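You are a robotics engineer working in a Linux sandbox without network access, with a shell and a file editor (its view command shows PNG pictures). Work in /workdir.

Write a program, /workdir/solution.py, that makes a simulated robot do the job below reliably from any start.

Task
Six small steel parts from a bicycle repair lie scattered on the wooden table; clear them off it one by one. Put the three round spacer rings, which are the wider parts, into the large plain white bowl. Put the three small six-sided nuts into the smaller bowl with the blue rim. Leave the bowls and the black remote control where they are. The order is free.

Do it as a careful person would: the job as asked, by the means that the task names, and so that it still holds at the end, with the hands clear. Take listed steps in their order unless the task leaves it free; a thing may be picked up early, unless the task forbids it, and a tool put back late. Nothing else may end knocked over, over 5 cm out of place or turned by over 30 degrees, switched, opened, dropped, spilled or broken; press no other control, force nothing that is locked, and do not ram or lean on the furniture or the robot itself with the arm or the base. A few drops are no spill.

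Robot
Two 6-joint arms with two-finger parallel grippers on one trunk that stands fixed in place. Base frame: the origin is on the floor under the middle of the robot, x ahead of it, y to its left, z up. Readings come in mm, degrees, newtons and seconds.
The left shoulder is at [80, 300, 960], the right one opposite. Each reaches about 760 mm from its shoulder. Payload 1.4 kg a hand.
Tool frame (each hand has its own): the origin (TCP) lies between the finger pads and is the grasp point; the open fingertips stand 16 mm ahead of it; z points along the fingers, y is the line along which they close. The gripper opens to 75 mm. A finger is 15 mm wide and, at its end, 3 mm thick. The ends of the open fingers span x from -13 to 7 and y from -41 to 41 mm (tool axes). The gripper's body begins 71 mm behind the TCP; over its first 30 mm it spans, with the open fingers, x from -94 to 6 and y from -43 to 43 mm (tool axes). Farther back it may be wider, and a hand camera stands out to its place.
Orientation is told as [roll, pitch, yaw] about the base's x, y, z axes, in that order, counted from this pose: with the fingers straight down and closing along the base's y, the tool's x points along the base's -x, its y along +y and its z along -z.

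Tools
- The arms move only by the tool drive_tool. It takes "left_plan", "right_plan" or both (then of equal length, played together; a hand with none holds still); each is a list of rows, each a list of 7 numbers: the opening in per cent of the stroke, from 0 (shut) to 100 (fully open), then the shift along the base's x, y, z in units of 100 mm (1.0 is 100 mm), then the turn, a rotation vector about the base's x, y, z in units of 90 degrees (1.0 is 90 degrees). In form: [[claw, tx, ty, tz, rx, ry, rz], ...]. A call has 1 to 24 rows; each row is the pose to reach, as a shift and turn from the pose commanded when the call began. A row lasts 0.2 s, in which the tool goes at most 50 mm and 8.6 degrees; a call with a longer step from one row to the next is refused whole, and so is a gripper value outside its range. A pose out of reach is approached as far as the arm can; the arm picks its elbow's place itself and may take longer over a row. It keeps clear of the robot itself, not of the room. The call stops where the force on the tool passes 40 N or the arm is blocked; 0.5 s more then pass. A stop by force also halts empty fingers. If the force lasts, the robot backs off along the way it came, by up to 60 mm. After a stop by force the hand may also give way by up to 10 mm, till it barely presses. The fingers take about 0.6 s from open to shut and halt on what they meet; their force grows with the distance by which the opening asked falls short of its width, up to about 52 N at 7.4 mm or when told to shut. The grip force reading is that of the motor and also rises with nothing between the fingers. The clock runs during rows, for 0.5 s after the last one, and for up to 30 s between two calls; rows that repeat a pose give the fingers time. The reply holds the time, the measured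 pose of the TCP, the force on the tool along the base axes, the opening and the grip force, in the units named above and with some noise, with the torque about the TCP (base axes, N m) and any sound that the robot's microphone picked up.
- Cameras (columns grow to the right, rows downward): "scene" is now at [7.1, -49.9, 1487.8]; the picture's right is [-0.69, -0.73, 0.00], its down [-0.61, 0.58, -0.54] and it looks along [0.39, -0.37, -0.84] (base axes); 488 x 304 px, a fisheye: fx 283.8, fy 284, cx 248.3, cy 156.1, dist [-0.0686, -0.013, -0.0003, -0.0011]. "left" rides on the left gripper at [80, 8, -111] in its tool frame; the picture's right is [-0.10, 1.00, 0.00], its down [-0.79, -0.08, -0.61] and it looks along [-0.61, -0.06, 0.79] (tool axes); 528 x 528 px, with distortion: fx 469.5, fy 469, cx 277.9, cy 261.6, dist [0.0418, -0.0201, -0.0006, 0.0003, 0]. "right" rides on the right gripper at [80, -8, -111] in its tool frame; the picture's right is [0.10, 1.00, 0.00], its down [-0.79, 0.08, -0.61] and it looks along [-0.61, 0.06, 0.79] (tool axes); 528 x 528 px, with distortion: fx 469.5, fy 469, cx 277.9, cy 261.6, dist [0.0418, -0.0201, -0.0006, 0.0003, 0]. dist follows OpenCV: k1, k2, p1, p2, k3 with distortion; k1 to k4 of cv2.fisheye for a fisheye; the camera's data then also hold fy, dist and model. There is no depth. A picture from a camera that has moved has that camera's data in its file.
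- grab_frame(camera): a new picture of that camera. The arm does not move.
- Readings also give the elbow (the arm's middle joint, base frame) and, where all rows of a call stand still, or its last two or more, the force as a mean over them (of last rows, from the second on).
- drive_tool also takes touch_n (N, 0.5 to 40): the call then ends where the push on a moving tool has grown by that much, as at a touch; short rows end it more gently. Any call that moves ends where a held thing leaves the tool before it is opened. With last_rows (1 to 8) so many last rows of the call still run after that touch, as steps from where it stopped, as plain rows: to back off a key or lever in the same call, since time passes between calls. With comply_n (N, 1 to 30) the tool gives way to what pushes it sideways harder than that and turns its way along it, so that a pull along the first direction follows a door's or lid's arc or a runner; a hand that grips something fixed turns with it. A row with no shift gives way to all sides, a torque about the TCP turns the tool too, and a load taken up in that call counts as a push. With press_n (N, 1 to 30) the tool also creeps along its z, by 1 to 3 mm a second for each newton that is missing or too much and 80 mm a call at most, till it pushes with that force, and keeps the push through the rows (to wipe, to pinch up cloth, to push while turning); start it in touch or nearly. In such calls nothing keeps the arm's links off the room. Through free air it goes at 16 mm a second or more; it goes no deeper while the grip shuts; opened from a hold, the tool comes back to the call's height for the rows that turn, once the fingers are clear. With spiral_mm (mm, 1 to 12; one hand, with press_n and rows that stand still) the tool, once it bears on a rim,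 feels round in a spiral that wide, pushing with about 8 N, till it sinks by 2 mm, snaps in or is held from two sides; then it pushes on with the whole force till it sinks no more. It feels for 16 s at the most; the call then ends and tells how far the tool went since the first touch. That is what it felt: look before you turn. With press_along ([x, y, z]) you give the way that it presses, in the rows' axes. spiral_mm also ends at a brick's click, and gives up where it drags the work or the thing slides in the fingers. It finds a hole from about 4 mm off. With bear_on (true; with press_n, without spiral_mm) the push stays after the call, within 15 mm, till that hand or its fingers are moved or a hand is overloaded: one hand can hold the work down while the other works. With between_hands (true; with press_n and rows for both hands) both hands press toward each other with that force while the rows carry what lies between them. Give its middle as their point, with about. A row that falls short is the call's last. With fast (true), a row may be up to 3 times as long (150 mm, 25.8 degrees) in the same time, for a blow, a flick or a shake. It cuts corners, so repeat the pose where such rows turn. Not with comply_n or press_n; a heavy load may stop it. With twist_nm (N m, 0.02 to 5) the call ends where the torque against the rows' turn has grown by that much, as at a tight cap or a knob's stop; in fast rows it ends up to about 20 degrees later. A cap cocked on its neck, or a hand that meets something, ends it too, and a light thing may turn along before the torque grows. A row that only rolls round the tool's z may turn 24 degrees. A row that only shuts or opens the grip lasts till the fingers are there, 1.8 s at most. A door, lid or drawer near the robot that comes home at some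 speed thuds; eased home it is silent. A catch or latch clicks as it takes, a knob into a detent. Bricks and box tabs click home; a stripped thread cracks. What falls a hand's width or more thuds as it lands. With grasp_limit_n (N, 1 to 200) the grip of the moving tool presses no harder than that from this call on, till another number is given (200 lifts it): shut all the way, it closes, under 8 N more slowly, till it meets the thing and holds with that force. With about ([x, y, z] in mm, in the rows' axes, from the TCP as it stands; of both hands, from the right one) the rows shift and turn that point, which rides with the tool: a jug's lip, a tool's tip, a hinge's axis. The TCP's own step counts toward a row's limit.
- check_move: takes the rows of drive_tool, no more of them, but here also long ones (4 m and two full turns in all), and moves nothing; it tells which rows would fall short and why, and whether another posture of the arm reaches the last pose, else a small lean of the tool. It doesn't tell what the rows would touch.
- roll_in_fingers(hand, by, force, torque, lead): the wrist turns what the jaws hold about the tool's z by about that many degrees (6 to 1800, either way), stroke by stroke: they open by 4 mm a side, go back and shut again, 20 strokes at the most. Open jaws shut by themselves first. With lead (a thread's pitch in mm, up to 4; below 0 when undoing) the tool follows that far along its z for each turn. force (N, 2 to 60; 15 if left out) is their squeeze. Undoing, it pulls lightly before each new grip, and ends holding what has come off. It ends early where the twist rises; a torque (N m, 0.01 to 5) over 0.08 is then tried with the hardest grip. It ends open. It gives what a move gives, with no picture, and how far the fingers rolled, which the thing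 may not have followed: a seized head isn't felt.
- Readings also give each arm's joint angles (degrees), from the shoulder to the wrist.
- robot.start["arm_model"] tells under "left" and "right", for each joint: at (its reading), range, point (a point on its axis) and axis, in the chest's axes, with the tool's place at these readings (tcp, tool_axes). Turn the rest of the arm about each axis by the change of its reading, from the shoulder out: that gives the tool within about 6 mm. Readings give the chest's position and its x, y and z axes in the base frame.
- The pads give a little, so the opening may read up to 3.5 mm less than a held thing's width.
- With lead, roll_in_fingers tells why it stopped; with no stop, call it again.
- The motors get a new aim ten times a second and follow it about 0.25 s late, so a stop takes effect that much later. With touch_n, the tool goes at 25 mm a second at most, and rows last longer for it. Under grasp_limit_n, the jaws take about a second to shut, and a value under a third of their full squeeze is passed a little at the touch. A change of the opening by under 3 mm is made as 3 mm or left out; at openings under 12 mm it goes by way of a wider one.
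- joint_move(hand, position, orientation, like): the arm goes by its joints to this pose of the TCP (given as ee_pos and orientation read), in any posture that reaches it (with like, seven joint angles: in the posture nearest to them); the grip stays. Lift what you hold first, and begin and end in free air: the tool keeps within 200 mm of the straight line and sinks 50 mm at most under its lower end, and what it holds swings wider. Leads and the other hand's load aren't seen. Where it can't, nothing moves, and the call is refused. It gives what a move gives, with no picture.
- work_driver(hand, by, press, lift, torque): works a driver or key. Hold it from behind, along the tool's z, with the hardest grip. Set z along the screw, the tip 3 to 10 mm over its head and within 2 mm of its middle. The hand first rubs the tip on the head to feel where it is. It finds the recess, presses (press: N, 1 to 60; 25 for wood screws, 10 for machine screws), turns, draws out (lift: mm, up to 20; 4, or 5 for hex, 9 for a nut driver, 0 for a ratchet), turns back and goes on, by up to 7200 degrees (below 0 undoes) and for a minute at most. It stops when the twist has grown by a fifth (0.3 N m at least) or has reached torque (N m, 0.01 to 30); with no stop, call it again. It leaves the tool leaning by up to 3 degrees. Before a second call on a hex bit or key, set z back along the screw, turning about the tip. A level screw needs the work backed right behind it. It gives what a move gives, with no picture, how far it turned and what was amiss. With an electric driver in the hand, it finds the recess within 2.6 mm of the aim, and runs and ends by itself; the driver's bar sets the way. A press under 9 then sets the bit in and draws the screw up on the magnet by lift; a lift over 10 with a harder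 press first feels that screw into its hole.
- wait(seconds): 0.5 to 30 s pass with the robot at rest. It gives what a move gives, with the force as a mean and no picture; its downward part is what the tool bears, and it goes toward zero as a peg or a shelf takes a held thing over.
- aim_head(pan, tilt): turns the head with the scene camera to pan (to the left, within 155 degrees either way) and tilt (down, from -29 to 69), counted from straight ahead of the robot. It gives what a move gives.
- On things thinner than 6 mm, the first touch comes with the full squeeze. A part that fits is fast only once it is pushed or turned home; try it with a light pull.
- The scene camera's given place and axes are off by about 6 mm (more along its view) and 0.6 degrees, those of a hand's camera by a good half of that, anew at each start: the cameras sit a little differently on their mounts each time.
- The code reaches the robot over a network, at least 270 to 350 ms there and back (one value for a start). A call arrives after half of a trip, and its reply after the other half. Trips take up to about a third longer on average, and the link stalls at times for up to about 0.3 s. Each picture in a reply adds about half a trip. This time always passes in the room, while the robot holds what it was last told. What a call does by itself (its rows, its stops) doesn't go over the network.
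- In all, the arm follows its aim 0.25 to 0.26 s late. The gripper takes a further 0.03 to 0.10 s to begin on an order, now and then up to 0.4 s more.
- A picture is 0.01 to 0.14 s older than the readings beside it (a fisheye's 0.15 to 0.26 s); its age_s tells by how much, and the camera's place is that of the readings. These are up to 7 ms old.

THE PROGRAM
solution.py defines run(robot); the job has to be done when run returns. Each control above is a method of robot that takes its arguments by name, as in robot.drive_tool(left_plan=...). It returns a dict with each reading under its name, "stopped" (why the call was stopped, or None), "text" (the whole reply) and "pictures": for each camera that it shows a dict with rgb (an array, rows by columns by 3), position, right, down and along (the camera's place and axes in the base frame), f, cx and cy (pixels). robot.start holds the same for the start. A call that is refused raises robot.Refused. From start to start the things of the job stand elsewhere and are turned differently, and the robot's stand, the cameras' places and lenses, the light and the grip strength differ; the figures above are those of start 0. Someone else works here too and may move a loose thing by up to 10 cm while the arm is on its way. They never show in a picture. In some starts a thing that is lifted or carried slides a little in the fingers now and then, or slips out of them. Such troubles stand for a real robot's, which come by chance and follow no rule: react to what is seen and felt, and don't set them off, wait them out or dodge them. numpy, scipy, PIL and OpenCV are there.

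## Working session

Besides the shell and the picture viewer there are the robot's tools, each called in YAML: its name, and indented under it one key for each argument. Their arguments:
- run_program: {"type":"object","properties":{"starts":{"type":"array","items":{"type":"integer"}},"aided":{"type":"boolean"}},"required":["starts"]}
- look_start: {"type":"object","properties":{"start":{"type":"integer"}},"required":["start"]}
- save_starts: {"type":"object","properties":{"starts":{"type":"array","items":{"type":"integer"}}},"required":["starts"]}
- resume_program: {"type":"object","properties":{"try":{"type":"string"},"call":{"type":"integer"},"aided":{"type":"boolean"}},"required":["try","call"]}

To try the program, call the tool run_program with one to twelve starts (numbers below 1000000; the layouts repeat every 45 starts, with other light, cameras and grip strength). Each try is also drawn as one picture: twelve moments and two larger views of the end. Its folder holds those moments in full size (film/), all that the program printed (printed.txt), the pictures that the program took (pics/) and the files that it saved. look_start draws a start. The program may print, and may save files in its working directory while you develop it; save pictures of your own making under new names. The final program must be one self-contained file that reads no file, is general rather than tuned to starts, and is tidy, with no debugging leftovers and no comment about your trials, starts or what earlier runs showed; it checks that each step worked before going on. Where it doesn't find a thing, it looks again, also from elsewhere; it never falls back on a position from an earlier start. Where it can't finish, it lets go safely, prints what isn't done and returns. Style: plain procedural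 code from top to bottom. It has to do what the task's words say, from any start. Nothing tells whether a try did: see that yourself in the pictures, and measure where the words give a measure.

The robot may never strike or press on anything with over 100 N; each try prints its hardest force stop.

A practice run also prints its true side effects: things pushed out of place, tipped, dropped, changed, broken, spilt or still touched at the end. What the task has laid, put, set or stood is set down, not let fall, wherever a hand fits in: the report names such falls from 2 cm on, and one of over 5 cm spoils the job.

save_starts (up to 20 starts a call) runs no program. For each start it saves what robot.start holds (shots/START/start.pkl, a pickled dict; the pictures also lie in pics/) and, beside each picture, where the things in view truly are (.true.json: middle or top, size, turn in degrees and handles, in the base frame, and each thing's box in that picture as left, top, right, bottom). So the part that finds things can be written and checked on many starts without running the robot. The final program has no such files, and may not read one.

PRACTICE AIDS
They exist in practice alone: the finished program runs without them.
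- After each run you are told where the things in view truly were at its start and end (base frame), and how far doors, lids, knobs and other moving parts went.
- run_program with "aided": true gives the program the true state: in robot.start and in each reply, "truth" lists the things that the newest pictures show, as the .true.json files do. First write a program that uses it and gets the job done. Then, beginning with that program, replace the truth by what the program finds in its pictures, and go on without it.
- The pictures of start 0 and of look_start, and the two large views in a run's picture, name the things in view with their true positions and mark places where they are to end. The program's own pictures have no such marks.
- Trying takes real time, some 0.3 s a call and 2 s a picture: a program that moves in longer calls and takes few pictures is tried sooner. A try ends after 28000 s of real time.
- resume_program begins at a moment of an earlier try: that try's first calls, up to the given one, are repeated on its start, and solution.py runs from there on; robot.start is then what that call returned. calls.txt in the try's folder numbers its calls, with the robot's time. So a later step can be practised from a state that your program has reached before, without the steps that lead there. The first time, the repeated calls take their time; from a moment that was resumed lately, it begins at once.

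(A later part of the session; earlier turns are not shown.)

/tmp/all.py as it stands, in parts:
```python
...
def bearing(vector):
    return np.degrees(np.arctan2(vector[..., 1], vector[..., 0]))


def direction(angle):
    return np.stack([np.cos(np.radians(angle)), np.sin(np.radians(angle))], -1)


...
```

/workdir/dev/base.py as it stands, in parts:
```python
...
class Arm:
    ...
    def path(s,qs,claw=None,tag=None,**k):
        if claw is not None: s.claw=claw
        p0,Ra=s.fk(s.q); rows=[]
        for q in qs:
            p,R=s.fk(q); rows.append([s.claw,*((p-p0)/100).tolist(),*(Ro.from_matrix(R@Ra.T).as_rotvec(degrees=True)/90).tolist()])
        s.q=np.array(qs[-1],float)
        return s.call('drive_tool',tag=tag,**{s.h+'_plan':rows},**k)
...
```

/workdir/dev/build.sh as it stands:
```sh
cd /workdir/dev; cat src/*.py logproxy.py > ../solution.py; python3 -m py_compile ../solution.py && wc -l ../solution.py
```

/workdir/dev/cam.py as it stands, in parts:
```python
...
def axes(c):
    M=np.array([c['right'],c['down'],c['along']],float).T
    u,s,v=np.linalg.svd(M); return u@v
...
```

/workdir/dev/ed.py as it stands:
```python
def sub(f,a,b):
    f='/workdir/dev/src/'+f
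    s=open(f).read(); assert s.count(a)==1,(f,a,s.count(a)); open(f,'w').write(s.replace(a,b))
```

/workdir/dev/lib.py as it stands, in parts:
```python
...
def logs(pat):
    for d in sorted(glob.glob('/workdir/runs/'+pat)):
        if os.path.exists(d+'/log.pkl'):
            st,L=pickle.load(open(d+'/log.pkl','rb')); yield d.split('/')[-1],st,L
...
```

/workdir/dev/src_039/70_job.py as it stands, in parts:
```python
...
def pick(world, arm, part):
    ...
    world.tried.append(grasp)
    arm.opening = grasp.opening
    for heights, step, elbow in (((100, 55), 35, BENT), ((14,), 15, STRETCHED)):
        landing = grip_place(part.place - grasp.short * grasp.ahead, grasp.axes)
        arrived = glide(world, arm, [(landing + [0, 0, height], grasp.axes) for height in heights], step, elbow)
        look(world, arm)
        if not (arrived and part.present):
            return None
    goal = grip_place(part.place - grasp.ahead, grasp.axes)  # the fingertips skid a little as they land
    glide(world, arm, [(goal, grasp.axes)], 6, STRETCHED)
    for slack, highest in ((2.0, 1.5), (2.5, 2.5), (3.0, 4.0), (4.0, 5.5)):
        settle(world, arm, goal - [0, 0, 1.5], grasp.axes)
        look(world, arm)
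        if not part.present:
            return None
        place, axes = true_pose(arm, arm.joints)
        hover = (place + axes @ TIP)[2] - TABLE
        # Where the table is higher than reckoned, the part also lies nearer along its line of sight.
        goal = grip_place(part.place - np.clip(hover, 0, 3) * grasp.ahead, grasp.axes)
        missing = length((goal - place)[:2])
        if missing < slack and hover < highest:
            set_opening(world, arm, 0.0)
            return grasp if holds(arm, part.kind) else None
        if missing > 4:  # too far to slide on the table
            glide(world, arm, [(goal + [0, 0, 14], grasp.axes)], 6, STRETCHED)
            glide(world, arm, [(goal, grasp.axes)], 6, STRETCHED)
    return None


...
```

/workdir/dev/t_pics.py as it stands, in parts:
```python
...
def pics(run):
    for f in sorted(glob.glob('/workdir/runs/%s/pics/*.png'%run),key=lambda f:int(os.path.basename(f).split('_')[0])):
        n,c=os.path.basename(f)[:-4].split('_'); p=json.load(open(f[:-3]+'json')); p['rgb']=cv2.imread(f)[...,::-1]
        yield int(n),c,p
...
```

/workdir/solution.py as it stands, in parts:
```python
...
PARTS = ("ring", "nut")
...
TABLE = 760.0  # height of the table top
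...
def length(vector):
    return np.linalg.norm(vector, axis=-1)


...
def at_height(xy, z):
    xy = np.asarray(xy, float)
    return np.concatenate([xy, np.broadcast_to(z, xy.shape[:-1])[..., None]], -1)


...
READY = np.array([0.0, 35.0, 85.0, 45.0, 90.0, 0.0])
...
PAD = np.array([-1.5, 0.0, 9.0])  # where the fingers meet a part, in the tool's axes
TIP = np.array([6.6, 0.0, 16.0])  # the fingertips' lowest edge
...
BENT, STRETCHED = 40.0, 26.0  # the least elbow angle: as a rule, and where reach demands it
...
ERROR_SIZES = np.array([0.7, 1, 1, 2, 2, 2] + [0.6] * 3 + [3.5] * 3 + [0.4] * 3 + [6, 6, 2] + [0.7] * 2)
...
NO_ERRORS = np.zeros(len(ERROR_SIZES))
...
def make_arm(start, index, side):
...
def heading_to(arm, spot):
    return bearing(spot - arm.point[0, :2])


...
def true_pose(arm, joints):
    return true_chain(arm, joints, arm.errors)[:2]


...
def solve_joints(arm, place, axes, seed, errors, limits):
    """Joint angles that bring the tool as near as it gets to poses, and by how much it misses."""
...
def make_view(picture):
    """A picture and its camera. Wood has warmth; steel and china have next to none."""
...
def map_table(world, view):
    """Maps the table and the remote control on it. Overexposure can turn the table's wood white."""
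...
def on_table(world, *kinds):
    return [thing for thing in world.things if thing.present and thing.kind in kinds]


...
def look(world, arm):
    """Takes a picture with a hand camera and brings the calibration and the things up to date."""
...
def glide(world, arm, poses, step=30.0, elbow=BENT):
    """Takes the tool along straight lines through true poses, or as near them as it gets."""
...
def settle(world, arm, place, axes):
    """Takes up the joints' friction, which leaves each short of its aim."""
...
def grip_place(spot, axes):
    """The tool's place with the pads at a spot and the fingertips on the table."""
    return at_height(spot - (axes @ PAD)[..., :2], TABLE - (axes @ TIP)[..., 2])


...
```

```bash
cd /workdir; cp dev/final_040.py solution.py; cat runs/043_start3057/notes.txt | cut -c1-150 | tail -75
```

```text
   5 overview [[392.0, 172.0], [394.0, -100.0], [402.0, 570.0], [428.0, 86.0], [462.0, -76.0], [472.0, 352.0], [486.0, 2.0], [496.0, 138.0], [570.0, -
   8 look right seen ['n0', 'n1', 'n2'] NEW n0 [467.1   3.9] NEW n1 [380.7 -98.6] NEW n2 [444.4 -75.1]
  11 look right seen ['n0', 'n1', 'n2', 'r3'] NEW r3 [420.1 103.8]
  14 look right seen ['n0', 'n1', 'n2']
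  18 look left seen ['r4', 'r5', 'n6'] NEW r4 [404.3 163.9] NEW r5 [437.9  72.6] NEW n6 [480.6 -26.2]
  21 look left seen ['r4', 'r5']
  24 look left seen ['r4', 'r5', 'n7'] NEW n7 [415.3 -92.9]
  27 look left seen ['n8'] NEW n8 [449.3 615.9]
  30 look left seen ['r9'] NEW r9 [444.7 341.4]
  33 look left seen ['n6', 'w10'] NEW w10 [529.6 105.6] GONE n0
  37 look right seen ['b11', 'n12'] NEW b11 [595.4 -50.6] NEW n12 [480.4   5.5]
  40 look right seen ['w10']
  44 look left seen ['b11']
  48 look right seen ['n1', 'n2', 'w10', 'b11', 'n12'] GONE n6 GONE n7
  51 look right seen ['n1', 'n2']
  54 look right seen ['n1', 'n2']
  58 look right seen ['n1', 'n2']
  59 pick right nut 1 [ 382.7 -101.5] OK present True width 20.9 elbow 101.7 cost 3.7 open 46.0 head 17 tilt 10
  62 look right seen ['b11']
  69 release OK 16.9 head 10 tilt 32 [587.8 -56.1 787.8]
  74 look right seen ['n2', 'r3', 'w10', 'b11', 'n12'] GONE r5
  77 look right seen ['n2', 'b11', 'n12']
  80 look right seen ['n2', 'n12']
  84 look right seen ['n2', 'n12']
  85 pick right nut 2 [447.6 -79.7] OK present True width 20.9 elbow 77.6 cost 4.9 open 46.0 head 5 tilt 10
  88 look right seen ['b11']
  95 release OK 25.0 head 40 tilt 32 [580.4 -50.9 795.8]
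 100 look left seen ['n8']
 103 look left seen [] GONE n8
 103 pick left nut 8 [451.2 633.1] FAILED present False width 45.0 elbow 45.7
 109 overview [[392.0, 172.0], [402.0, 568.0], [428.0, 86.0], [472.0, 352.0], [486.0, 2.0], [498.0, 140.0], [584.0, -30.0], [624.0, -54.0]]
 112 look left seen []
 116 look right seen ['w10', 'b11', 'n12']
 119 look right seen ['w10']
 123 look left seen ['w10', 'b11']
 126 look left seen ['b11']
 130 look right seen ['r3', 'w10', 'b11', 'n12']
 133 look right seen ['r3', 'n12']
 136 look right seen ['r3', 'n12']
 140 look right seen ['n12']
 141 pick right nut 12 [470.2  -1.5] OK present True width 20.9 elbow 68.7 cost 6.5 open 46.0 head 56 tilt 20
 144 look right seen ['b11']
 151 release OK 22.9 head 10 tilt 28 [569.9 -56.6 795.4]
 156 look left seen ['r3', 'r4', 'w10']
 159 look left seen ['r4']
 162 look left seen ['r4']
 166 look left seen ['r4']
 167 pick left ring 4 [390.4 175.2] OK present True width 28.8 elbow 114.0 cost 1.0 open 58.0 head -21 tilt 10
 170 look left seen ['w10', 'b11']
 177 release OK 18.3 head -21 tilt 20 [554.6 116.6 789.5]
 181 look left seen ['r3', 'w10']
 184 look left seen ['r3', 'w10']
 187 look left seen ['r3']
 193 look left seen ['r3']
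 198 look left seen ['r3']
 199 pick left ring 3 [425.6  89.3] OK present True width 32.4 elbow 108.0 cost 11.5 open 58.0 head 10 tilt 25
 202 look left seen ['w10', 'b11']
 209 release OK 25.8 head -36 tilt 24 [525.7 132.1 798.2]
 213 look left seen ['r9']
 216 look left seen ['r9']
 219 look left seen ['r9']
 225 look left seen ['r9']
 226 pick left ring 9 [456.2 346.4] OK present True width 32.4 elbow 100.5 cost 1.0 open 58.0 head 7 tilt 10
 229 look left seen ['b11']
 232 look left seen ['w10', 'b11']
 240 release OK 26.1 head -21 tilt 12 [527.2 100.7 797.9]
 245 overview [[402.0, 570.0], [496.0, 134.0], [564.0, 124.0], [582.0, -34.0]]
 248 look left seen []
 252 look right seen ['b11']
 255 look right seen ['w10', 'b11']
 259 look left seen ['w10', 'b11']
 262 look left seen ['b11']
 263 cpu 77.7
```

```bash
cd /workdir/dev; cmp final_040.py ../solution.py && echo final in place; export OMP_NUM_THREADS=1 OPENBLAS_NUM_THREADS=1; cat > t_pics2.py <<'E'
"""t_pics2.py RUN LOGRUN: like t_pics, with the finger widths guessed from the calls."""
from t_pics import *
run=sys.argv[1]; (n,st,L),=logs(sys.argv[2])
calls=[l.split()[3] for l in open('/workdir/runs/%s/calls.txt'%run)]
before=[calls[i-2] for i,c in enumerate(calls) if c=='grab_frame']
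arms=[make_arm(st,i,s) for i,s in enumerate(('right','left'))]
w=Record(robot=Record(),arms=arms,things=[],sightings=[],delivered=[])
P=[x for x in pics(run) if x[0]]; assert len(P)==len(before)
state='free'; z=0; picks=0; V={}
for (n,c,p),b in zip(P,before):
    if c=='scene': map_table(w,make_view(p)); continue
    arm=arms[c=='left']; v=make_view(p); axes=v.axes@arm.camera_axes.T; place=v.place-axes@arm.camera_place
    arm.joints=solve_joints(arm,place,axes,READY+heading_to(arm,place[:2])*arm.axis[0,2]*np.eye(6)[0],NO_ERRORS,arm.limits)[0]
    if b=='joint_move': state='free'
    elif state=='free': state='pick'
    elif state=='pick' and place[2]>z+40:
        state='carry'; picks+=1; pad=last_pad; min(on_table(w,*PARTS),key=lambda t:length(t.place-pad[:2])).present=False
    z=place[2]
    arm.width,arm.opening={'free':(74.8,75),'pick':(46,46) if picks<3 else (58,58),'carry':(20.9,0) if picks<=3 else (30,0)}[state]
    w.robot.grab_frame=lambda camera:{'pictures':{c:p}}
    k=len(w.things); was=[t for t in w.things if t.present]; view=look(w,arm)
    tp,ta=true_pose(arm,view.joints); last_pad=tp+ta@PAD
    line='%d %s %s z%.0f %s'%(n,c[0],state,place[2],[t.kind[0]+str(t.index) for t in w.things if t.seen_in is view])
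    extra=' '.join(['NEW %s%d %s'%(t.kind[0],t.index,t.place.round()) for t in w.things[k:]]+['GONE %s%d'%(t.kind[0],t.index) for t in was if not t.present])
    if state=='pick':
        part=min(on_table(w,*PARTS),key=lambda t:length(t.place-last_pad[:2]))
        extra+=' tilt %.0f hover %.1f part %s part-pad %s'%(np.degrees(np.arccos(-ta[2,2])),(tp+ta@TIP)[2]-TABLE,part.place,part.place-last_pad[:2])
    print(line,extra)
for a in arms: print(a.side,a.errors/ERROR_SIZES)
print([(t.kind[0],t.index,t.place,t.present) for t in w.things])
E
timeout 550 python3 t_pics2.py 042_start3057 043_start3057
```

```text
final in place
9 r free z971 ['n0', 'n1', 'n2'] NEW n0 [468.   5.] NEW n1 [381. -98.] NEW n2 [445. -74.]
13 r free z928 ['n0', 'n1', 'n2', 'r3'] NEW r3 [422. 105.]
17 r free z909 ['n0', 'n1', 'n2'] 
22 l free z970 ['r4', 'r5', 'n6'] NEW r4 [404. 165.] NEW r5 [437.  74.] NEW n6 [480. -24.]
25 l free z934 ['r4', 'r5'] 
29 l free z916 ['r4', 'r5', 'n7'] NEW n7 [417. -97.]
33 l free z956 [] 
36 l free z957 ['r8'] NEW r8 [445. 341.]
40 l free z955 ['n6', 'w9'] NEW w9 [529. 104.] GONE n0
45 r free z934 ['b10', 'n11'] NEW b10 [595. -51.] NEW n11 [480.   6.]
49 r free z954 ['w9'] 
54 l free z960 ['b10'] 
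59 r free z931 ['n1', 'n2', 'n6', 'w9', 'b10'] GONE n7 GONE n11
63 r pick z833 ['n1', 'n2']  tilt 11 hover 56.1 part [ 383.  -102.6] part-pad [ 3.3 -2.9]
67 r pick z797 ['n1', 'n2']  tilt 11 hover 19.5 part [ 383.3 -102.5] part-pad [-2.3 -1.9]
72 r pick z776 ['n1', 'n2']  tilt 10 hover -1.9 part [ 383.4 -102.5] part-pad [1.9 0.4]
78 r pick z777 ['n1', 'n2']  tilt 10 hover -1.9 part [ 383.5 -102.6] part-pad [-0.4 -0.6]
84 r carry z858 ['b10'] 
98 r free z922 ['n2', 'r3', 'n6', 'w9', 'b10'] GONE r5
102 r pick z839 ['n2', 'n6']  tilt 11 hover 60.5 part [448.  -80.4] part-pad [-2.8 -0.2]
105 r pick z798 ['n2', 'n6']  tilt 10 hover 19.4 part [447.6 -80.2] part-pad [-2.7 -1.5]
110 r pick z777 ['n2', 'n6']  tilt 10 hover -2.0 part [447.5 -80.1] part-pad [ 0.2 -0.3]
115 r carry z860 ['w9', 'b10'] 
128 r free z913 ['r3', 'n6', 'w9', 'b10'] 
132 r pick z843 ['r3', 'n6']  tilt 20 hover 64.4 part [471.3  -1.2] part-pad [-1.3 -2.8]
135 r pick z802 ['r3', 'n6']  tilt 20 hover 23.0 part [471.4  -1.3] part-pad [-1.3 -2.9]
140 r pick z776 ['n6']  tilt 20 hover -2.6 part [471.6  -1.4] part-pad [ 0.  -0.3]
145 r carry z859 ['b10'] 
159 l free z935 ['r3', 'r4', 'w9'] 
162 l pick z838 ['r4']  tilt 11 hover 59.2 part [392.3 178.1] part-pad [-1.5  2.1]
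165 l pick z798 ['r4']  tilt 11 hover 18.6 part [392.4 178.2] part-pad [-2.   2.1]
172 l pick z779 ['r4']  tilt 10 hover 0.2 part [392.3 177.9] part-pad [0.1 0.4]
177 l carry z887 ['w9', 'b10'] 
190 l free z930 ['r3', 'w9', 'b10'] 
193 l pick z842 ['r3', 'w9']  tilt 25 hover 60.7 part [428.9  90.9] part-pad [-0.   0.7]
196 l pick z800 [] GONE r3 tilt 25 hover 19.3 part [457.5 350.8] part-pad [ 26.8 261.6]
206 l free z951 [] 
209 l free z948 ['w9', 'r12'] NEW r12 [443. 161.]
213 r free z952 ['w9', 'b10'] 
217 r free z952 ['r8', 'w9', 'r12'] 
221 l free z992 ['w9', 'b10'] 
224 l free z951 ['b10'] 
228 l free z928 ['w9', 'r12'] 
231 l pick z841 ['r12']  tilt 36 hover 58.9 part [443.  159.5] part-pad [-2.9  0.4]
234 l pick z800 ['r12']  tilt 36 hover 17.4 part [442.7 159.7] part-pad [-2.4  0.3]
241 l pick z784 ['r12']  tilt 36 hover 1.7 part [442.9 159.9] part-pad [-1.5  2.1]
248 l pick z784 ['r12']  tilt 36 hover 1.7 part [443.1 160.1] part-pad [-1.6  1.4]
256 l pick z784 ['r12']  tilt 36 hover 1.8 part [443.4 160.3] part-pad [-1.   1.1]
261 l pick z784 ['r12']  tilt 36 hover 1.4 part [443.2 160.4] part-pad [-2.3  1.8]
273 r free z952 ['b10'] 
276 r free z951 ['w9', 'b10'] 
280 l free z992 ['w9', 'b10'] 
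283 l free z950 ['b10'] 
287 l free z928 ['r8', 'r12'] 
290 l pick z838 ['r8']  tilt 11 hover 60.0 part [456.7 349.9] part-pad [-2.2  1.8]
293 l pick z797 ['r8']  tilt 11 hover 19.2 part [456.6 350. ] part-pad [-2.9  1.7]
299 l pick z778 ['r8']  tilt 10 hover 0.5 part [456.6 350.1] part-pad [-0.   1.2]
304 l carry z883 ['w9', 'b10'] 
316 l free z929 ['w9', 'b10', 'r12'] 
319 l pick z841 ['r12']  tilt 46 hover 58.6 part [442.9 159.3] part-pad [-2.2  0.3]
322 l pick z800 ['r12']  tilt 46 hover 16.8 part [442.6 159.4] part-pad [-3.1  0.5]
329 l pick z784 []  tilt 47 hover 1.3 part [442.6 159.4] part-pad [-3.2 -0.3]
336 l pick z784 []  tilt 47 hover 1.3 part [442.6 159.4] part-pad [-2.9  0.6]
343 l pick z784 []  tilt 47 hover 1.3 part [442.6 159.4] part-pad [-3.2  0.8]
351 l pick z784 []  tilt 47 hover 1.6 part [442.6 159.4] part-pad [-2.   1.1]
362 l free z952 [] 
366 r free z960 ['w9', 'b10'] 
369 r free z953 ['w9'] 
373 l free z999 ['w9', 'b10'] 
376 l free z963 ['b10'] 
380 l free z930 ['w9', 'r12'] 
383 l pick z842 ['r12']  tilt 50 hover 58.3 part [442.4 159.2] part-pad [-2.2  1. ]
386 l pick z801 []  tilt 50 hover 17.6 part [442.4 159.2] part-pad [-1.5  1.4]
392 l pick z785 []  tilt 51 hover 1.9 part [442.4 159.2] part-pad [-2.5  0.8]
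400 l pick z784 []  tilt 51 hover 1.1 part [442.4 159.2] part-pad [-1.3  2. ]
405 l pick z784 []  tilt 51 hover 1.4 part [442.4 159.2] part-pad [-2.2  2. ]
412 l pick z784 []  tilt 51 hover 1.2 part [442.4 159.2] part-pad [-2.1  1.9]
424 r free z952 ['w9', 'b10'] 
427 r free z952 ['w9', 'r12'] 
431 l free z993 ['w9', 'b10'] 
434 l free z952 ['b10'] 
right [ 1.1  0.4 -1.  -1.1  1.   1.   0.4  0.2  0.8  1.2  0.2 -1.1 -0.3 -0.1 -0.7 -1.6 -0.6 -0.4 -0.6 -1.7]
left [-0.2  0.2  0.2  1.  -0.1  1.   0.1  0.5  1.4 -1.4 -0.5 -0.3  0.6 -0.  -0.4  1.6  0.6 -0.2  0.4  0.5]
[('n', 0, array([470.3,  -2.2]), False), ('n', 1, array([ 383.8, -101.3]), False), ('n', 2, array([447.6, -79. ]), False), ('r', 3, array([427.7,  90.3]), False), ('r', 4, array([391.7, 177.4]), False), ('r', 5, array([426.8,  91. ]), False), ('n', 6, array([470.7,  -0.6]), False), ('n', 7, array([448.6, -85.3]), False), ('r', 8, array([456. , 349.8]), False), ('w', 9, array([545.3, 115.8]), True), ('b', 10, array([585.9, -54.9]), True), ('n', 11, array([471.9,  -2.3]), False), ('r', 12, array([442.4, 159.3]), np.True_)]
```

```bash
cd /workdir/dev; export OMP_NUM_THREADS=1 OPENBLAS_NUM_THREADS=1; cat > t_skid.py <<'E'
from lib import *
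rows=[]
for pat in sys.argv[1:]:
  for name,st,L in logs(pat):
    arms={s:make_arm(st,i,s) for i,s in enumerate(('right','left'))}
    it=0
    for i,e in enumerate(L):
        if 'state' not in e: continue
        side=e['k']['camera']; arm=arms[side]; S=e['state']; arm.errors=S['errors']
        place,axes=true_pose(arm,S['joints']); hover=(place+axes@TIP)[2]-TABLE
        if hover>8 or e['last'][side+'_width']<25: it=0; continue
        parts=[t for t in S['things'] if t[3] and t[0] in PARTS]
        if not parts: continue
        pad=place+axes@PAD; t=min(parts,key=lambda t:length(t[2]-pad[:2])); d=pad[:2]-t[2]
        if length(d)>15: continue
        ahead=direction(bearing(axes[:,1])-90); it+=1
        nxt=L[i+1]; closed=nxt['name']=='drive_tool' and nxt['k'][side+'_plan'][-1][0]==0
        rows.append((it,np.degrees(np.arccos(-axes[2,2])),hover,d@ahead,d@[-ahead[1],ahead[0]],closed,t[0]=='ring',int(name[-4:].lstrip('start')),i+1))
R=np.array(rows,float); np.save('/tmp/skid.npy',R)
print(len(R),'by iteration',[(k,int((R[:,0]==k).sum()),int(R[R[:,0]==k,5].sum())) for k in (1,2,3,4)])
for lo,hi in ((0,16),(16,29),(29,39),(39,60)):
    for h0,h1 in ((-9,-1),(-1,0.5),(0.5,1.5),(1.5,9)):
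        m=(R[:,1]>=lo)&(R[:,1]<hi)&(R[:,2]>=h0)&(R[:,2]<h1)
        if m.sum(): print('tilt',lo,hi,'hover',h0,h1,'n',m.sum(),'along %.1f +- %.1f  lateral %.1f +- %.1f closed %.2f'%(R[m,3].mean(),R[m,3].std(),R[m,4].mean(),R[m,4].std(),R[m,5].mean()))
for k in np.nonzero(R[:,0]>=3)[0]:
    if k+1==len(R) or R[k+1,0]==1: print(R[k,7:],'tilt %.0f'%R[k,1],' | '.join('h%.1f a%.1f l%.1f'%tuple(r[2:5]) for r in R[k-int(R[k,0])+1:k+1]),R[k,5])
E
ls ../runs/*/log.pkl | cut -d/ -f3 | cut -c1-3 | uniq -c | tr '\n' ' '; timeout 550 python3 t_skid.py "027_*" "028_*" "029_*" "030_*" "038_*" "039_*" "043_*"
```

```text
      1 004       3 005       4 006       1 007      12 008       2 009       2 010       4 012       6 013      12 014       6 015      12 016      10 021       8 022       8 025      12 026      12 027      12 028      12 029      12 030       2 035       1 036       1 037       6 038       6 039       1 043 460 by iteration [(1, 394, 342), (2, 52, 41), (3, 11, 8), (4, 3, 3)]
tilt 0 16 hover -9 -1 n 25 along -0.8 +- 0.6  lateral 0.1 +- 0.7 closed 1.00
tilt 0 16 hover -1 0.5 n 163 along -0.7 +- 0.7  lateral -0.1 +- 0.7 closed 0.98
tilt 0 16 hover 0.5 1.5 n 69 along -0.1 +- 0.6  lateral 0.0 +- 0.6 closed 0.91
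tilt 0 16 hover 1.5 9 n 35 along 0.2 +- 0.6  lateral -0.3 +- 0.7 closed 0.43
tilt 16 29 hover -9 -1 n 5 along -0.4 +- 1.0  lateral -0.1 +- 0.8 closed 1.00
tilt 16 29 hover -1 0.5 n 34 along -0.5 +- 0.7  lateral -0.4 +- 0.6 closed 0.97
tilt 16 29 hover 0.5 1.5 n 27 along 0.1 +- 0.8  lateral 0.3 +- 0.9 closed 0.67
tilt 16 29 hover 1.5 9 n 4 along -0.2 +- 0.2  lateral -0.1 +- 0.7 closed 0.75
tilt 29 39 hover -9 -1 n 1 along -0.7 +- 0.0  lateral -0.2 +- 0.0 closed 1.00
tilt 29 39 hover -1 0.5 n 29 along 0.4 +- 1.1  lateral -0.1 +- 0.7 closed 0.83
tilt 29 39 hover 0.5 1.5 n 11 along 0.5 +- 1.4  lateral -0.1 +- 0.5 closed 0.73
tilt 39 60 hover -9 -1 n 1 along -1.6 +- 0.0  lateral 0.9 +- 0.0 closed 1.00
tilt 39 60 hover -1 0.5 n 39 along 0.4 +- 1.2  lateral -0.0 +- 0.9 closed 0.74
tilt 39 60 hover 0.5 1.5 n 9 along 1.0 +- 1.2  lateral -0.1 +- 0.7 closed 0.56
tilt 39 60 hover 1.5 9 n 8 along 0.6 +- 1.8  lateral -0.3 +- 0.6 closed 0.50
[2025.  250.] tilt 11 h2.7 a-0.4 l-1.3 | h3.1 a-0.4 l-1.5 | h2.9 a-1.0 l-1.4 1.0
[2037.  120.] tilt 20 h0.9 a-0.6 l-0.3 | h1.1 a1.0 l1.1 | h0.7 a0.8 l0.6 1.0
[2037.  166.] tilt 11 h2.6 a0.7 l-1.6 | h2.6 a0.5 l-1.3 | h2.8 a0.5 l-0.5 | h2.3 a-0.2 l-0.7 1.0
[2038.  125.] tilt 10 h1.9 a1.1 l-0.7 | h1.9 a0.6 l-0.5 | h1.9 a1.0 l-0.4 1.0
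[2050.  113.] tilt 55 h1.1 a2.3 l0.7 | h2.1 a1.4 l-0.3 | h1.2 a1.3 l0.5 1.0
[2140.   64.] tilt 31 h0.4 a1.7 l-0.4 | h0.6 a1.8 l0.6 | h-0.1 a1.8 l1.1 1.0
[2140.  128.] tilt 54 h0.3 a1.8 l-1.5 | h0.4 a2.6 l0.9 | h3.0 a-0.3 l0.1 1.0
[3017.  341.] tilt 10 h2.1 a0.2 l1.1 | h2.2 a0.1 l-0.2 | h1.5 a0.5 l0.9 1.0
[3017.  388.] tilt 45 h1.5 a3.3 l-1.1 | h1.9 a1.2 l-0.5 | h2.6 a3.1 l-1.1 | h1.7 a0.9 l0.0 1.0
[3005.  355.] tilt 11 h2.9 a0.7 l-0.6 | h3.1 a-0.1 l-1.0 | h3.4 a0.3 l-0.5 | h3.3 a-0.2 l-0.4 1.0
[3008.  319.] tilt 41 h0.5 a3.0 l0.1 | h0.0 a2.6 l0.6 | h-0.0 a2.5 l0.4 1.0
```

```bash
cd /workdir/dev; cat > inject3.py <<'E'


# sabotage: steep grasps, on a table that is higher than reckoned
TIP = TIP - [0, 0, 2.5]
_plan_grasp3 = plan_grasp
_shelf_cost3 = shelf_cost
def plan_grasp(world, arm, part):
    global shelf_cost
    shelf_cost = lambda arm, place, axes: _shelf_cost3(arm, place, axes) + 2 * np.maximum(40 - np.degrees(np.arccos(-axes[:, 2, 2].clip(-1, 1))), 0)
    try: return _plan_grasp3(world, arm, part)
    finally: shelf_cost = _shelf_cost3
E
sh build.sh; cat inject3.py >> ../solution.py; python3 -m py_compile ../solution.py
```

```text
1247 ../solution.py
```

run_program:
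  starts: [3057,3062,3064]
  aided: true

```text
start 3057: the program ran to its end; ended at 702 s after 397 calls; force stops 0; side effects: none; picture: runs/044_start3057/film.png
truly, at the start (base frame, mm): stem spacer middle [457.0, 347.0, 765.0], turned 149.0 degrees; cereal bowl middle [545.0, 116.0, 796.0], turned -88.0 degrees; stem spacer middle [393.0, 177.0, 765.0], turned 152.0 degrees; stem spacer middle [428.0, 91.0, 765.0], turned 152.0 degrees; axle nut middle [448.0, -78.0, 764.0], turned -89.0 degrees; prep bowl middle [585.0, -54.0, 786.0], turned 178.0 degrees; axle nut middle [384.0, -100.0, 764.0], turned -78.0 degrees; axle nut middle [471.0, 0.0, 764.0], turned 146.0 degrees
truly, at the end (base frame, mm): stem spacer middle [534.0, 121.0, 778.0], turned 119.0 degrees; cereal bowl middle [545.0, 116.0, 796.0], turned -88.0 degrees; stem spacer middle [555.0, 90.0, 782.0], turned -175.0 degrees; stem spacer middle [558.0, 112.0, 772.0], turned 160.0 degrees; axle nut middle [573.0, -42.0, 771.0], turned -65.0 degrees; prep bowl middle [585.0, -54.0, 786.0], turned 178.0 degrees; axle nut middle [593.0, -54.0, 771.0], turned -65.0 degrees; axle nut middle [584.0, -52.0, 779.0], turned 115.0 degrees
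truly, parts that move: remote channel button slides from 0 (shut) to 4 (open) mm: -0 at the start, -0 to -0 on the way, -0 at the end; remote power button slides from 0 (shut) to 4 (open) mm: -0 at the start, -0 to -0 on the way, -0 at the end
The rings are in the white bowl.
The nuts are in the blue bowl.

start 3062: the program ran to its end; ended at 526 s after 285 calls; force stops 0; side effects: none; picture: runs/044_start3062/film.png
truly, at the start (base frame, mm): stem spacer middle [470.0, 382.0, 765.0], turned -123.0 degrees; cereal bowl middle [582.0, 203.0, 796.0], turned -57.0 degrees; stem spacer middle [365.0, 322.0, 765.0], turned -137.0 degrees; stem spacer middle [388.0, 139.0, 765.0], turned 120.0 degrees; axle nut middle [553.0, -78.0, 764.0], turned -98.0 degrees; prep bowl middle [583.0, 19.0, 786.0], turned -93.0 degrees; axle nut middle [445.0, -1.0, 764.0], turned -155.0 degrees; axle nut middle [541.0, -187.0, 764.0], turned 65.0 degrees
truly, at the end (base frame, mm): stem spacer middle [587.0, 179.0, 779.0], turned -156.0 degrees; cereal bowl middle [582.0, 203.0, 796.0], turned -58.0 degrees; stem spacer middle [593.0, 201.0, 772.0], turned -152.0 degrees; stem spacer middle [570.0, 222.0, 777.0], turned 165.0 degrees; axle nut middle [575.0, 12.0, 775.0], turned -124.0 degrees; prep bowl middle [583.0, 19.0, 786.0], turned -93.0 degrees; axle nut middle [595.0, 17.0, 771.0], turned -121.0 degrees; axle nut middle [578.0, 32.0, 771.0], turned 58.0 degrees
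truly, parts that move: remote power button slides from 0 (shut) to 4 (open) mm: -0 at the start, -0 to -0 on the way, -0 at the end; remote channel button slides from 0 (shut) to 4 (open) mm: -0 at the start, -0 to -0 on the way, -0 at the end
The rings are in the white bowl.
The nuts are in the blue bowl.

start 3064: the program ran to its end; ended at 549 s after 304 calls; force stops 0; side effects: none; picture: runs/044_start3064/film.png
truly, at the start (base frame, mm): stem spacer middle [445.0, 349.0, 765.0], turned 153.0 degrees; cereal bowl middle [601.0, 224.0, 796.0], turned 158.0 degrees; stem spacer middle [441.0, 224.0, 765.0], turned 177.0 degrees; stem spacer middle [450.0, 135.0, 765.0], turned -136.0 degrees; prep bowl middle [609.0, 38.0, 786.0], turned -107.0 degrees; axle nut middle [473.0, -38.0, 764.0], turned 66.0 degrees; axle nut middle [608.0, -103.0, 764.0], turned 101.0 degrees
truly, at the end (base frame, mm): stem spacer middle [593.0, 245.0, 777.0], turned 139.0 degrees; cereal bowl middle [601.0, 224.0, 796.0], turned 158.0 degrees; stem spacer middle [593.0, 207.0, 778.0], turned -137.0 degrees; axle nut middle [602.0, 29.0, 775.0], turned -86.0 degrees; prep bowl middle [610.0, 37.0, 786.0], turned -109.0 degrees; axle nut middle [619.0, 40.0, 771.0], turned 79.0 degrees; axle nut middle [622.0, 47.0, 779.0], turned 116.0 degrees
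truly, parts that move: remote channel button slides from 0 (shut) to 4 (open) mm: -0 at the start, -0 to -0 on the way, -0 at the end; remote power button slides from 0 (shut) to 4 (open) mm: -0 at the start, -0 to -0 on the way, -0 at the end
The rings are in the white bowl.
The nuts are in the blue bowl.
```

```bash
cd /workdir/dev; cat > /tmp/e.py <<'E'
import sys; sys.path.insert(0,'/workdir/dev')
from ed import sub
sub('70_job.py','''    goal = grip_place(part.place - grasp.ahead, grasp.axes)  # the fingertips skid a little as they land
    glide(world, arm, [(goal, grasp.axes)], 6, STRETCHED)
    for slack, highest in ((2.0, 1.5), (2.5, 2.5), (3.0, 4.0), (4.0, 5.5)):
        settle(world, arm, goal - [0, 0, 1.5], grasp.axes)
''','''    aim = grip_place(part.place - grasp.ahead, grasp.axes)  # the fingertips skid ahead as they land
    glide(world, arm, [(aim, grasp.axes)], 6, STRETCHED)
    for slack, highest in ((2.0, 1.5), (2.5, 2.5), (3.0, 4.0), (3.0 + part.tries, 5.5)):
        settle(world, arm, aim - [0, 0, 1.5], grasp.axes)
''')
sub('70_job.py','''        if missing > 4:  # too far to slide on the table
            glide(world, arm, [(goal + [0, 0, 14], grasp.axes)], 6, STRETCHED)
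            glide(world, arm, [(goal, grasp.axes)], 6, STRETCHED)
''','''        skid = np.clip((place - aim)[:2] @ grasp.ahead, 0, 5)
        aim = goal - at_height(0.8 * skid * grasp.ahead, 0.0)
        if missing > 4:  # too far to slide on the table
            glide(world, arm, [(aim + [0, 0, 14], grasp.axes)], 6, STRETCHED)
            glide(world, arm, [(aim, grasp.axes)], 6, STRETCHED)
''')
E
python3 /tmp/e.py; sh build.sh; cat inject3.py >> ../solution.py; python3 -m py_compile ../solution.py
```

```text
1249 ../solution.py
```

run_program:
  starts: [3057,3062,3064]
  aided: true

```text
start 3057: the program ran to its end; ended at 532 s after 286 calls; force stops 0; side effects: none; picture: runs/045_start3057/film.png
truly, at the start (base frame, mm): stem spacer middle [457.0, 347.0, 765.0], turned 149.0 degrees; cereal bowl middle [545.0, 116.0, 796.0], turned -88.0 degrees; stem spacer middle [393.0, 177.0, 765.0], turned 152.0 degrees; stem spacer middle [428.0, 91.0, 765.0], turned 152.0 degrees; axle nut middle [448.0, -78.0, 764.0], turned -89.0 degrees; prep bowl middle [585.0, -54.0, 786.0], turned 178.0 degrees; axle nut middle [384.0, -100.0, 764.0], turned -78.0 degrees; axle nut middle [471.0, 0.0, 764.0], turned 146.0 degrees
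truly, at the end (base frame, mm): stem spacer middle [524.0, 102.0, 779.0], turned 107.0 degrees; cereal bowl middle [545.0, 116.0, 796.0], turned -88.0 degrees; stem spacer middle [540.0, 116.0, 779.0], turned 163.0 degrees; axle nut middle [577.0, -49.0, 771.0], turned -90.0 degrees; prep bowl middle [585.0, -54.0, 786.0], turned 178.0 degrees; axle nut middle [598.0, -51.0, 771.0], turned -67.0 degrees; axle nut middle [582.0, -53.0, 779.0], turned 115.0 degrees
truly, parts that move: remote channel button slides from 0 (shut) to 4 (open) mm: -0 at the start, -0 to -0 on the way, -0 at the end; remote power button slides from 0 (shut) to 4 (open) mm: -0 at the start, -0 to -0 on the way, -0 at the end
The rings are in the white bowl.
The nuts are in the blue bowl.

start 3062: the program ran to its end; ended at 509 s after 276 calls; force stops 0; side effects: none; picture: runs/045_start3062/film.png
truly, at the start (base frame, mm): stem spacer middle [470.0, 382.0, 765.0], turned -123.0 degrees; cereal bowl middle [582.0, 203.0, 796.0], turned -57.0 degrees; stem spacer middle [365.0, 322.0, 765.0], turned -137.0 degrees; stem spacer middle [388.0, 139.0, 765.0], turned 120.0 degrees; axle nut middle [553.0, -78.0, 764.0], turned -98.0 degrees; prep bowl middle [583.0, 19.0, 786.0], turned -93.0 degrees; axle nut middle [445.0, -1.0, 764.0], turned -155.0 degrees; axle nut middle [541.0, -187.0, 764.0], turned 65.0 degrees
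truly, at the end (base frame, mm): stem spacer middle [587.0, 180.0, 778.0], turned -153.0 degrees; cereal bowl middle [582.0, 203.0, 796.0], turned -57.0 degrees; stem spacer middle [581.0, 225.0, 772.0], turned 153.0 degrees; axle nut middle [582.0, 18.0, 779.0], turned -116.0 degrees; prep bowl middle [583.0, 19.0, 786.0], turned -93.0 degrees; axle nut middle [592.0, 18.0, 771.0], turned -119.0 degrees; axle nut middle [572.0, 31.0, 771.0], turned 59.0 degrees
truly, parts that move: remote power button slides from 0 (shut) to 4 (open) mm: -0 at the start, -0 to -0 on the way, -0 at the end; remote channel button slides from 0 (shut) to 4 (open) mm: -0 at the start, -0 to -0 on the way, -0 at the end
The rings are in the white bowl.
The nuts are in the blue bowl.

start 3064: the program ran to its end; ended at 478 s after 263 calls; force stops 0; side effects: none; picture: runs/045_start3064/film.png
truly, at the start (base frame, mm): stem spacer middle [445.0, 349.0, 765.0], turned 153.0 degrees; cereal bowl middle [601.0, 224.0, 796.0], turned 158.0 degrees; stem spacer middle [441.0, 224.0, 765.0], turned 177.0 degrees; stem spacer middle [450.0, 135.0, 765.0], turned -136.0 degrees; prep bowl middle [609.0, 38.0, 786.0], turned -107.0 degrees; axle nut middle [473.0, -38.0, 764.0], turned 66.0 degrees; axle nut middle [608.0, -103.0, 764.0], turned 101.0 degrees
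truly, at the end (base frame, mm): stem spacer middle [599.0, 247.0, 777.0], turned 144.0 degrees; cereal bowl middle [601.0, 224.0, 796.0], turned 158.0 degrees; stem spacer middle [617.0, 221.0, 772.0], turned 172.0 degrees; stem spacer middle [595.0, 208.0, 778.0], turned -138.0 degrees; axle nut middle [614.0, 35.0, 779.0], turned -67.0 degrees; prep bowl middle [610.0, 38.0, 786.0], turned -109.0 degrees; axle nut middle [618.0, 29.0, 771.0], turned 67.0 degrees; axle nut middle [621.0, 50.0, 771.0], turned 106.0 degrees
truly, parts that move: remote channel button slides from 0 (shut) to 4 (open) mm: -0 at the start, -0 to -0 on the way, -0 at the end; remote power button slides from 0 (shut) to 4 (open) mm: -0 at the start, -0 to -0 on the way, -0 at the end
The rings are in the white bowl.
The nuts are in the blue bowl.
```

```bash
cd /workdir/dev; cp final_040.py ../solution.py; export OMP_NUM_THREADS=1 OPENBLAS_NUM_THREADS=1; sed 's/^rows=\[\]/rows=[]; TIP=TIP-[0,0,2.5]/; s/R\[:,0\]>=3/R[:,0]>=2/' t_skid.py > t_skid3.py; for r in 044 045; do echo == $r; python3 t_skid3.py "${r}_*"; grep -h "pick.*FAILED\|BRING" ../runs/${r}_*/notes.txt; done
```

```text
== 044
47 by iteration [(1, 21, 9), (2, 12, 3), (3, 9, 4), (4, 5, 4)]
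tilt 39 60 hover -1 0.5 n 7 along 1.1 +- 1.1  lateral -0.1 +- 0.8 closed 0.86
tilt 39 60 hover 0.5 1.5 n 30 along 1.5 +- 0.8  lateral -0.3 +- 0.7 closed 0.40
tilt 39 60 hover 1.5 9 n 10 along 1.7 +- 1.3  lateral -0.1 +- 0.9 closed 0.20
[3057.  191.] tilt 41 h1.1 a2.6 l-0.6 | h1.5 a1.1 l-0.7 | h1.1 a2.5 l-0.0 | h0.9 a2.6 l-0.4 0.0
[3057.  248.] tilt 41 h1.5 a2.8 l-1.6 | h1.5 a1.4 l-1.9 | h1.1 a1.2 l-1.6 | h0.8 a1.7 l-1.4 1.0
[3057.  294.] tilt 41 h1.1 a2.1 l0.1 | h0.7 a2.2 l-0.0 | h1.9 a4.3 l0.4 | h0.7 a1.1 l0.4 1.0
[3057.  333.] tilt 41 h1.0 a2.2 l-1.4 | h1.0 a1.8 l-1.4 | h0.5 a1.9 l-1.4 1.0
[3062.   68.] tilt 41 h1.4 a1.1 l0.3 | h0.9 a1.4 l0.6 | h2.3 a2.2 l1.9 | h1.3 a-1.2 l0.5 1.0
[3062.  159.] tilt 41 h0.3 a1.6 l-0.8 | h0.0 a2.0 l-0.2 1.0
[3062.  225.] tilt 41 h0.9 a1.6 l-0.5 | h0.7 a2.0 l-1.1 | h0.6 a2.4 l-0.0 | h0.6 a3.1 l-0.3 1.0
[3064.   87.] tilt 40 h1.2 a0.9 l-1.2 | h1.3 a0.3 l-1.0 1.0
[3064.  129.] tilt 41 h2.1 a2.2 l-0.7 | h2.7 a0.8 l0.7 | h2.5 a0.2 l-0.3 1.0
[3064.  170.] tilt 41 h2.5 a2.9 l-0.3 | h2.5 a-0.3 l-0.3 | h1.9 a0.8 l-0.1 1.0
[3064.  241.] tilt 40 h0.7 a1.8 l0.7 | h0.6 a1.8 l0.6 | h0.4 a2.0 l0.1 1.0
[3064.  273.] tilt 41 h0.8 a1.5 l-0.2 | h0.7 a1.4 l-0.7 1.0
  60 BRING FAILED nut width 0.0 [ 370.1 -105.9  799.3]
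 193 pick left ring 4 [390.2 176.5] FAILED present True width 57.2 elbow 148.0
  57 pick left nut 8 [475.7 -37.1] FAILED present True width 0.0 elbow 92.3
== 045
35 by iteration [(1, 19, 8), (2, 11, 6), (3, 5, 5), (4, 0, 0)]
tilt 39 60 hover -1 0.5 n 3 along 0.8 +- 1.2  lateral 0.1 +- 0.6 closed 0.33
tilt 39 60 hover 0.5 1.5 n 21 along 0.4 +- 1.4  lateral -0.3 +- 0.6 closed 0.67
tilt 39 60 hover 1.5 9 n 11 along 0.3 +- 1.4  lateral -0.1 +- 0.9 closed 0.36
[3057.  173.] tilt 41 h0.8 a0.9 l-0.8 | h0.7 a0.6 l-0.3 1.0
[3057.  212.] tilt 41 h1.0 a1.6 l-1.5 | h1.6 a1.1 l-1.3 | h1.3 a-1.2 l-1.4 1.0
[3057.  246.] tilt 40 h1.0 a2.1 l-0.5 | h1.2 a-0.7 l-0.5 1.0
[3062.   61.] tilt 41 h1.5 a1.2 l0.2 | h1.8 a0.4 l1.3 | h1.8 a-0.1 l1.3 1.0
[3062.  123.] tilt 41 h1.5 a2.7 l-0.1 | h1.7 a0.1 l-1.4 1.0
[3062.  157.] tilt 41 h0.3 a2.0 l-0.5 | h0.7 a-0.9 l0.2 1.0
[3062.  218.] tilt 41 h0.9 a1.5 l0.4 | h1.8 a1.7 l-0.5 | h1.4 a-3.9 l-0.7 1.0
[3064.   95.] tilt 41 h1.7 a1.7 l0.1 | h2.6 a1.3 l0.4 | h2.3 a-1.4 l0.7 1.0
[3064.  133.] tilt 41 h2.0 a2.3 l-0.8 | h2.9 a-2.0 l-0.1 | h2.3 a-1.3 l-0.4 1.0
[3064.  172.] tilt 40 h0.6 a1.8 l-0.5 | h0.7 a-0.8 l-0.7 1.0
[3064.  205.] tilt 41 h0.4 a1.2 l-0.2 | h0.7 a-0.5 l0.5 1.0
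  59 pick right nut 1 [ 380.8 -101.4] FAILED present True width 0.0 elbow 137.8
```

```bash
cd /workdir; cp -r dev/src dev/src_045; cat dev/src/*.py > solution.py; python3 -m py_compile solution.py; awk 'length>120{print FILENAME": "FNR": "length}' solution.py; diff dev/final_040.py solution.py; cp solution.py dev/final_046.py
```

```text
994,997c994,997
<     goal = grip_place(part.place - grasp.ahead, grasp.axes)  # the fingertips skid a little as they land
<     glide(world, arm, [(goal, grasp.axes)], 6, STRETCHED)
<     for slack, highest in ((2.0, 1.5), (2.5, 2.5), (3.0, 4.0), (4.0, 5.5)):
<         settle(world, arm, goal - [0, 0, 1.5], grasp.axes)
---
>     aim = grip_place(part.place - grasp.ahead, grasp.axes)  # the fingertips skid ahead as they land
>     glide(world, arm, [(aim, grasp.axes)], 6, STRETCHED)
>     for slack, highest in ((2.0, 1.5), (2.5, 2.5), (3.0, 4.0), (3.0 + part.tries, 5.5)):
>         settle(world, arm, aim - [0, 0, 1.5], grasp.axes)
1008a1009,1010
>         skid = np.clip((place - aim)[:2] @ grasp.ahead, 0, 5)
>         aim = goal - at_height(0.8 * skid * grasp.ahead, 0.0)
1010,1011c1012,1013
<             glide(world, arm, [(goal + [0, 0, 14], grasp.axes)], 6, STRETCHED)
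<             glide(world, arm, [(goal, grasp.axes)], 6, STRETCHED)
---
>             glide(world, arm, [(aim + [0, 0, 14], grasp.axes)], 6, STRETCHED)
>             glide(world, arm, [(aim, grasp.axes)], 6, STRETCHED)
```

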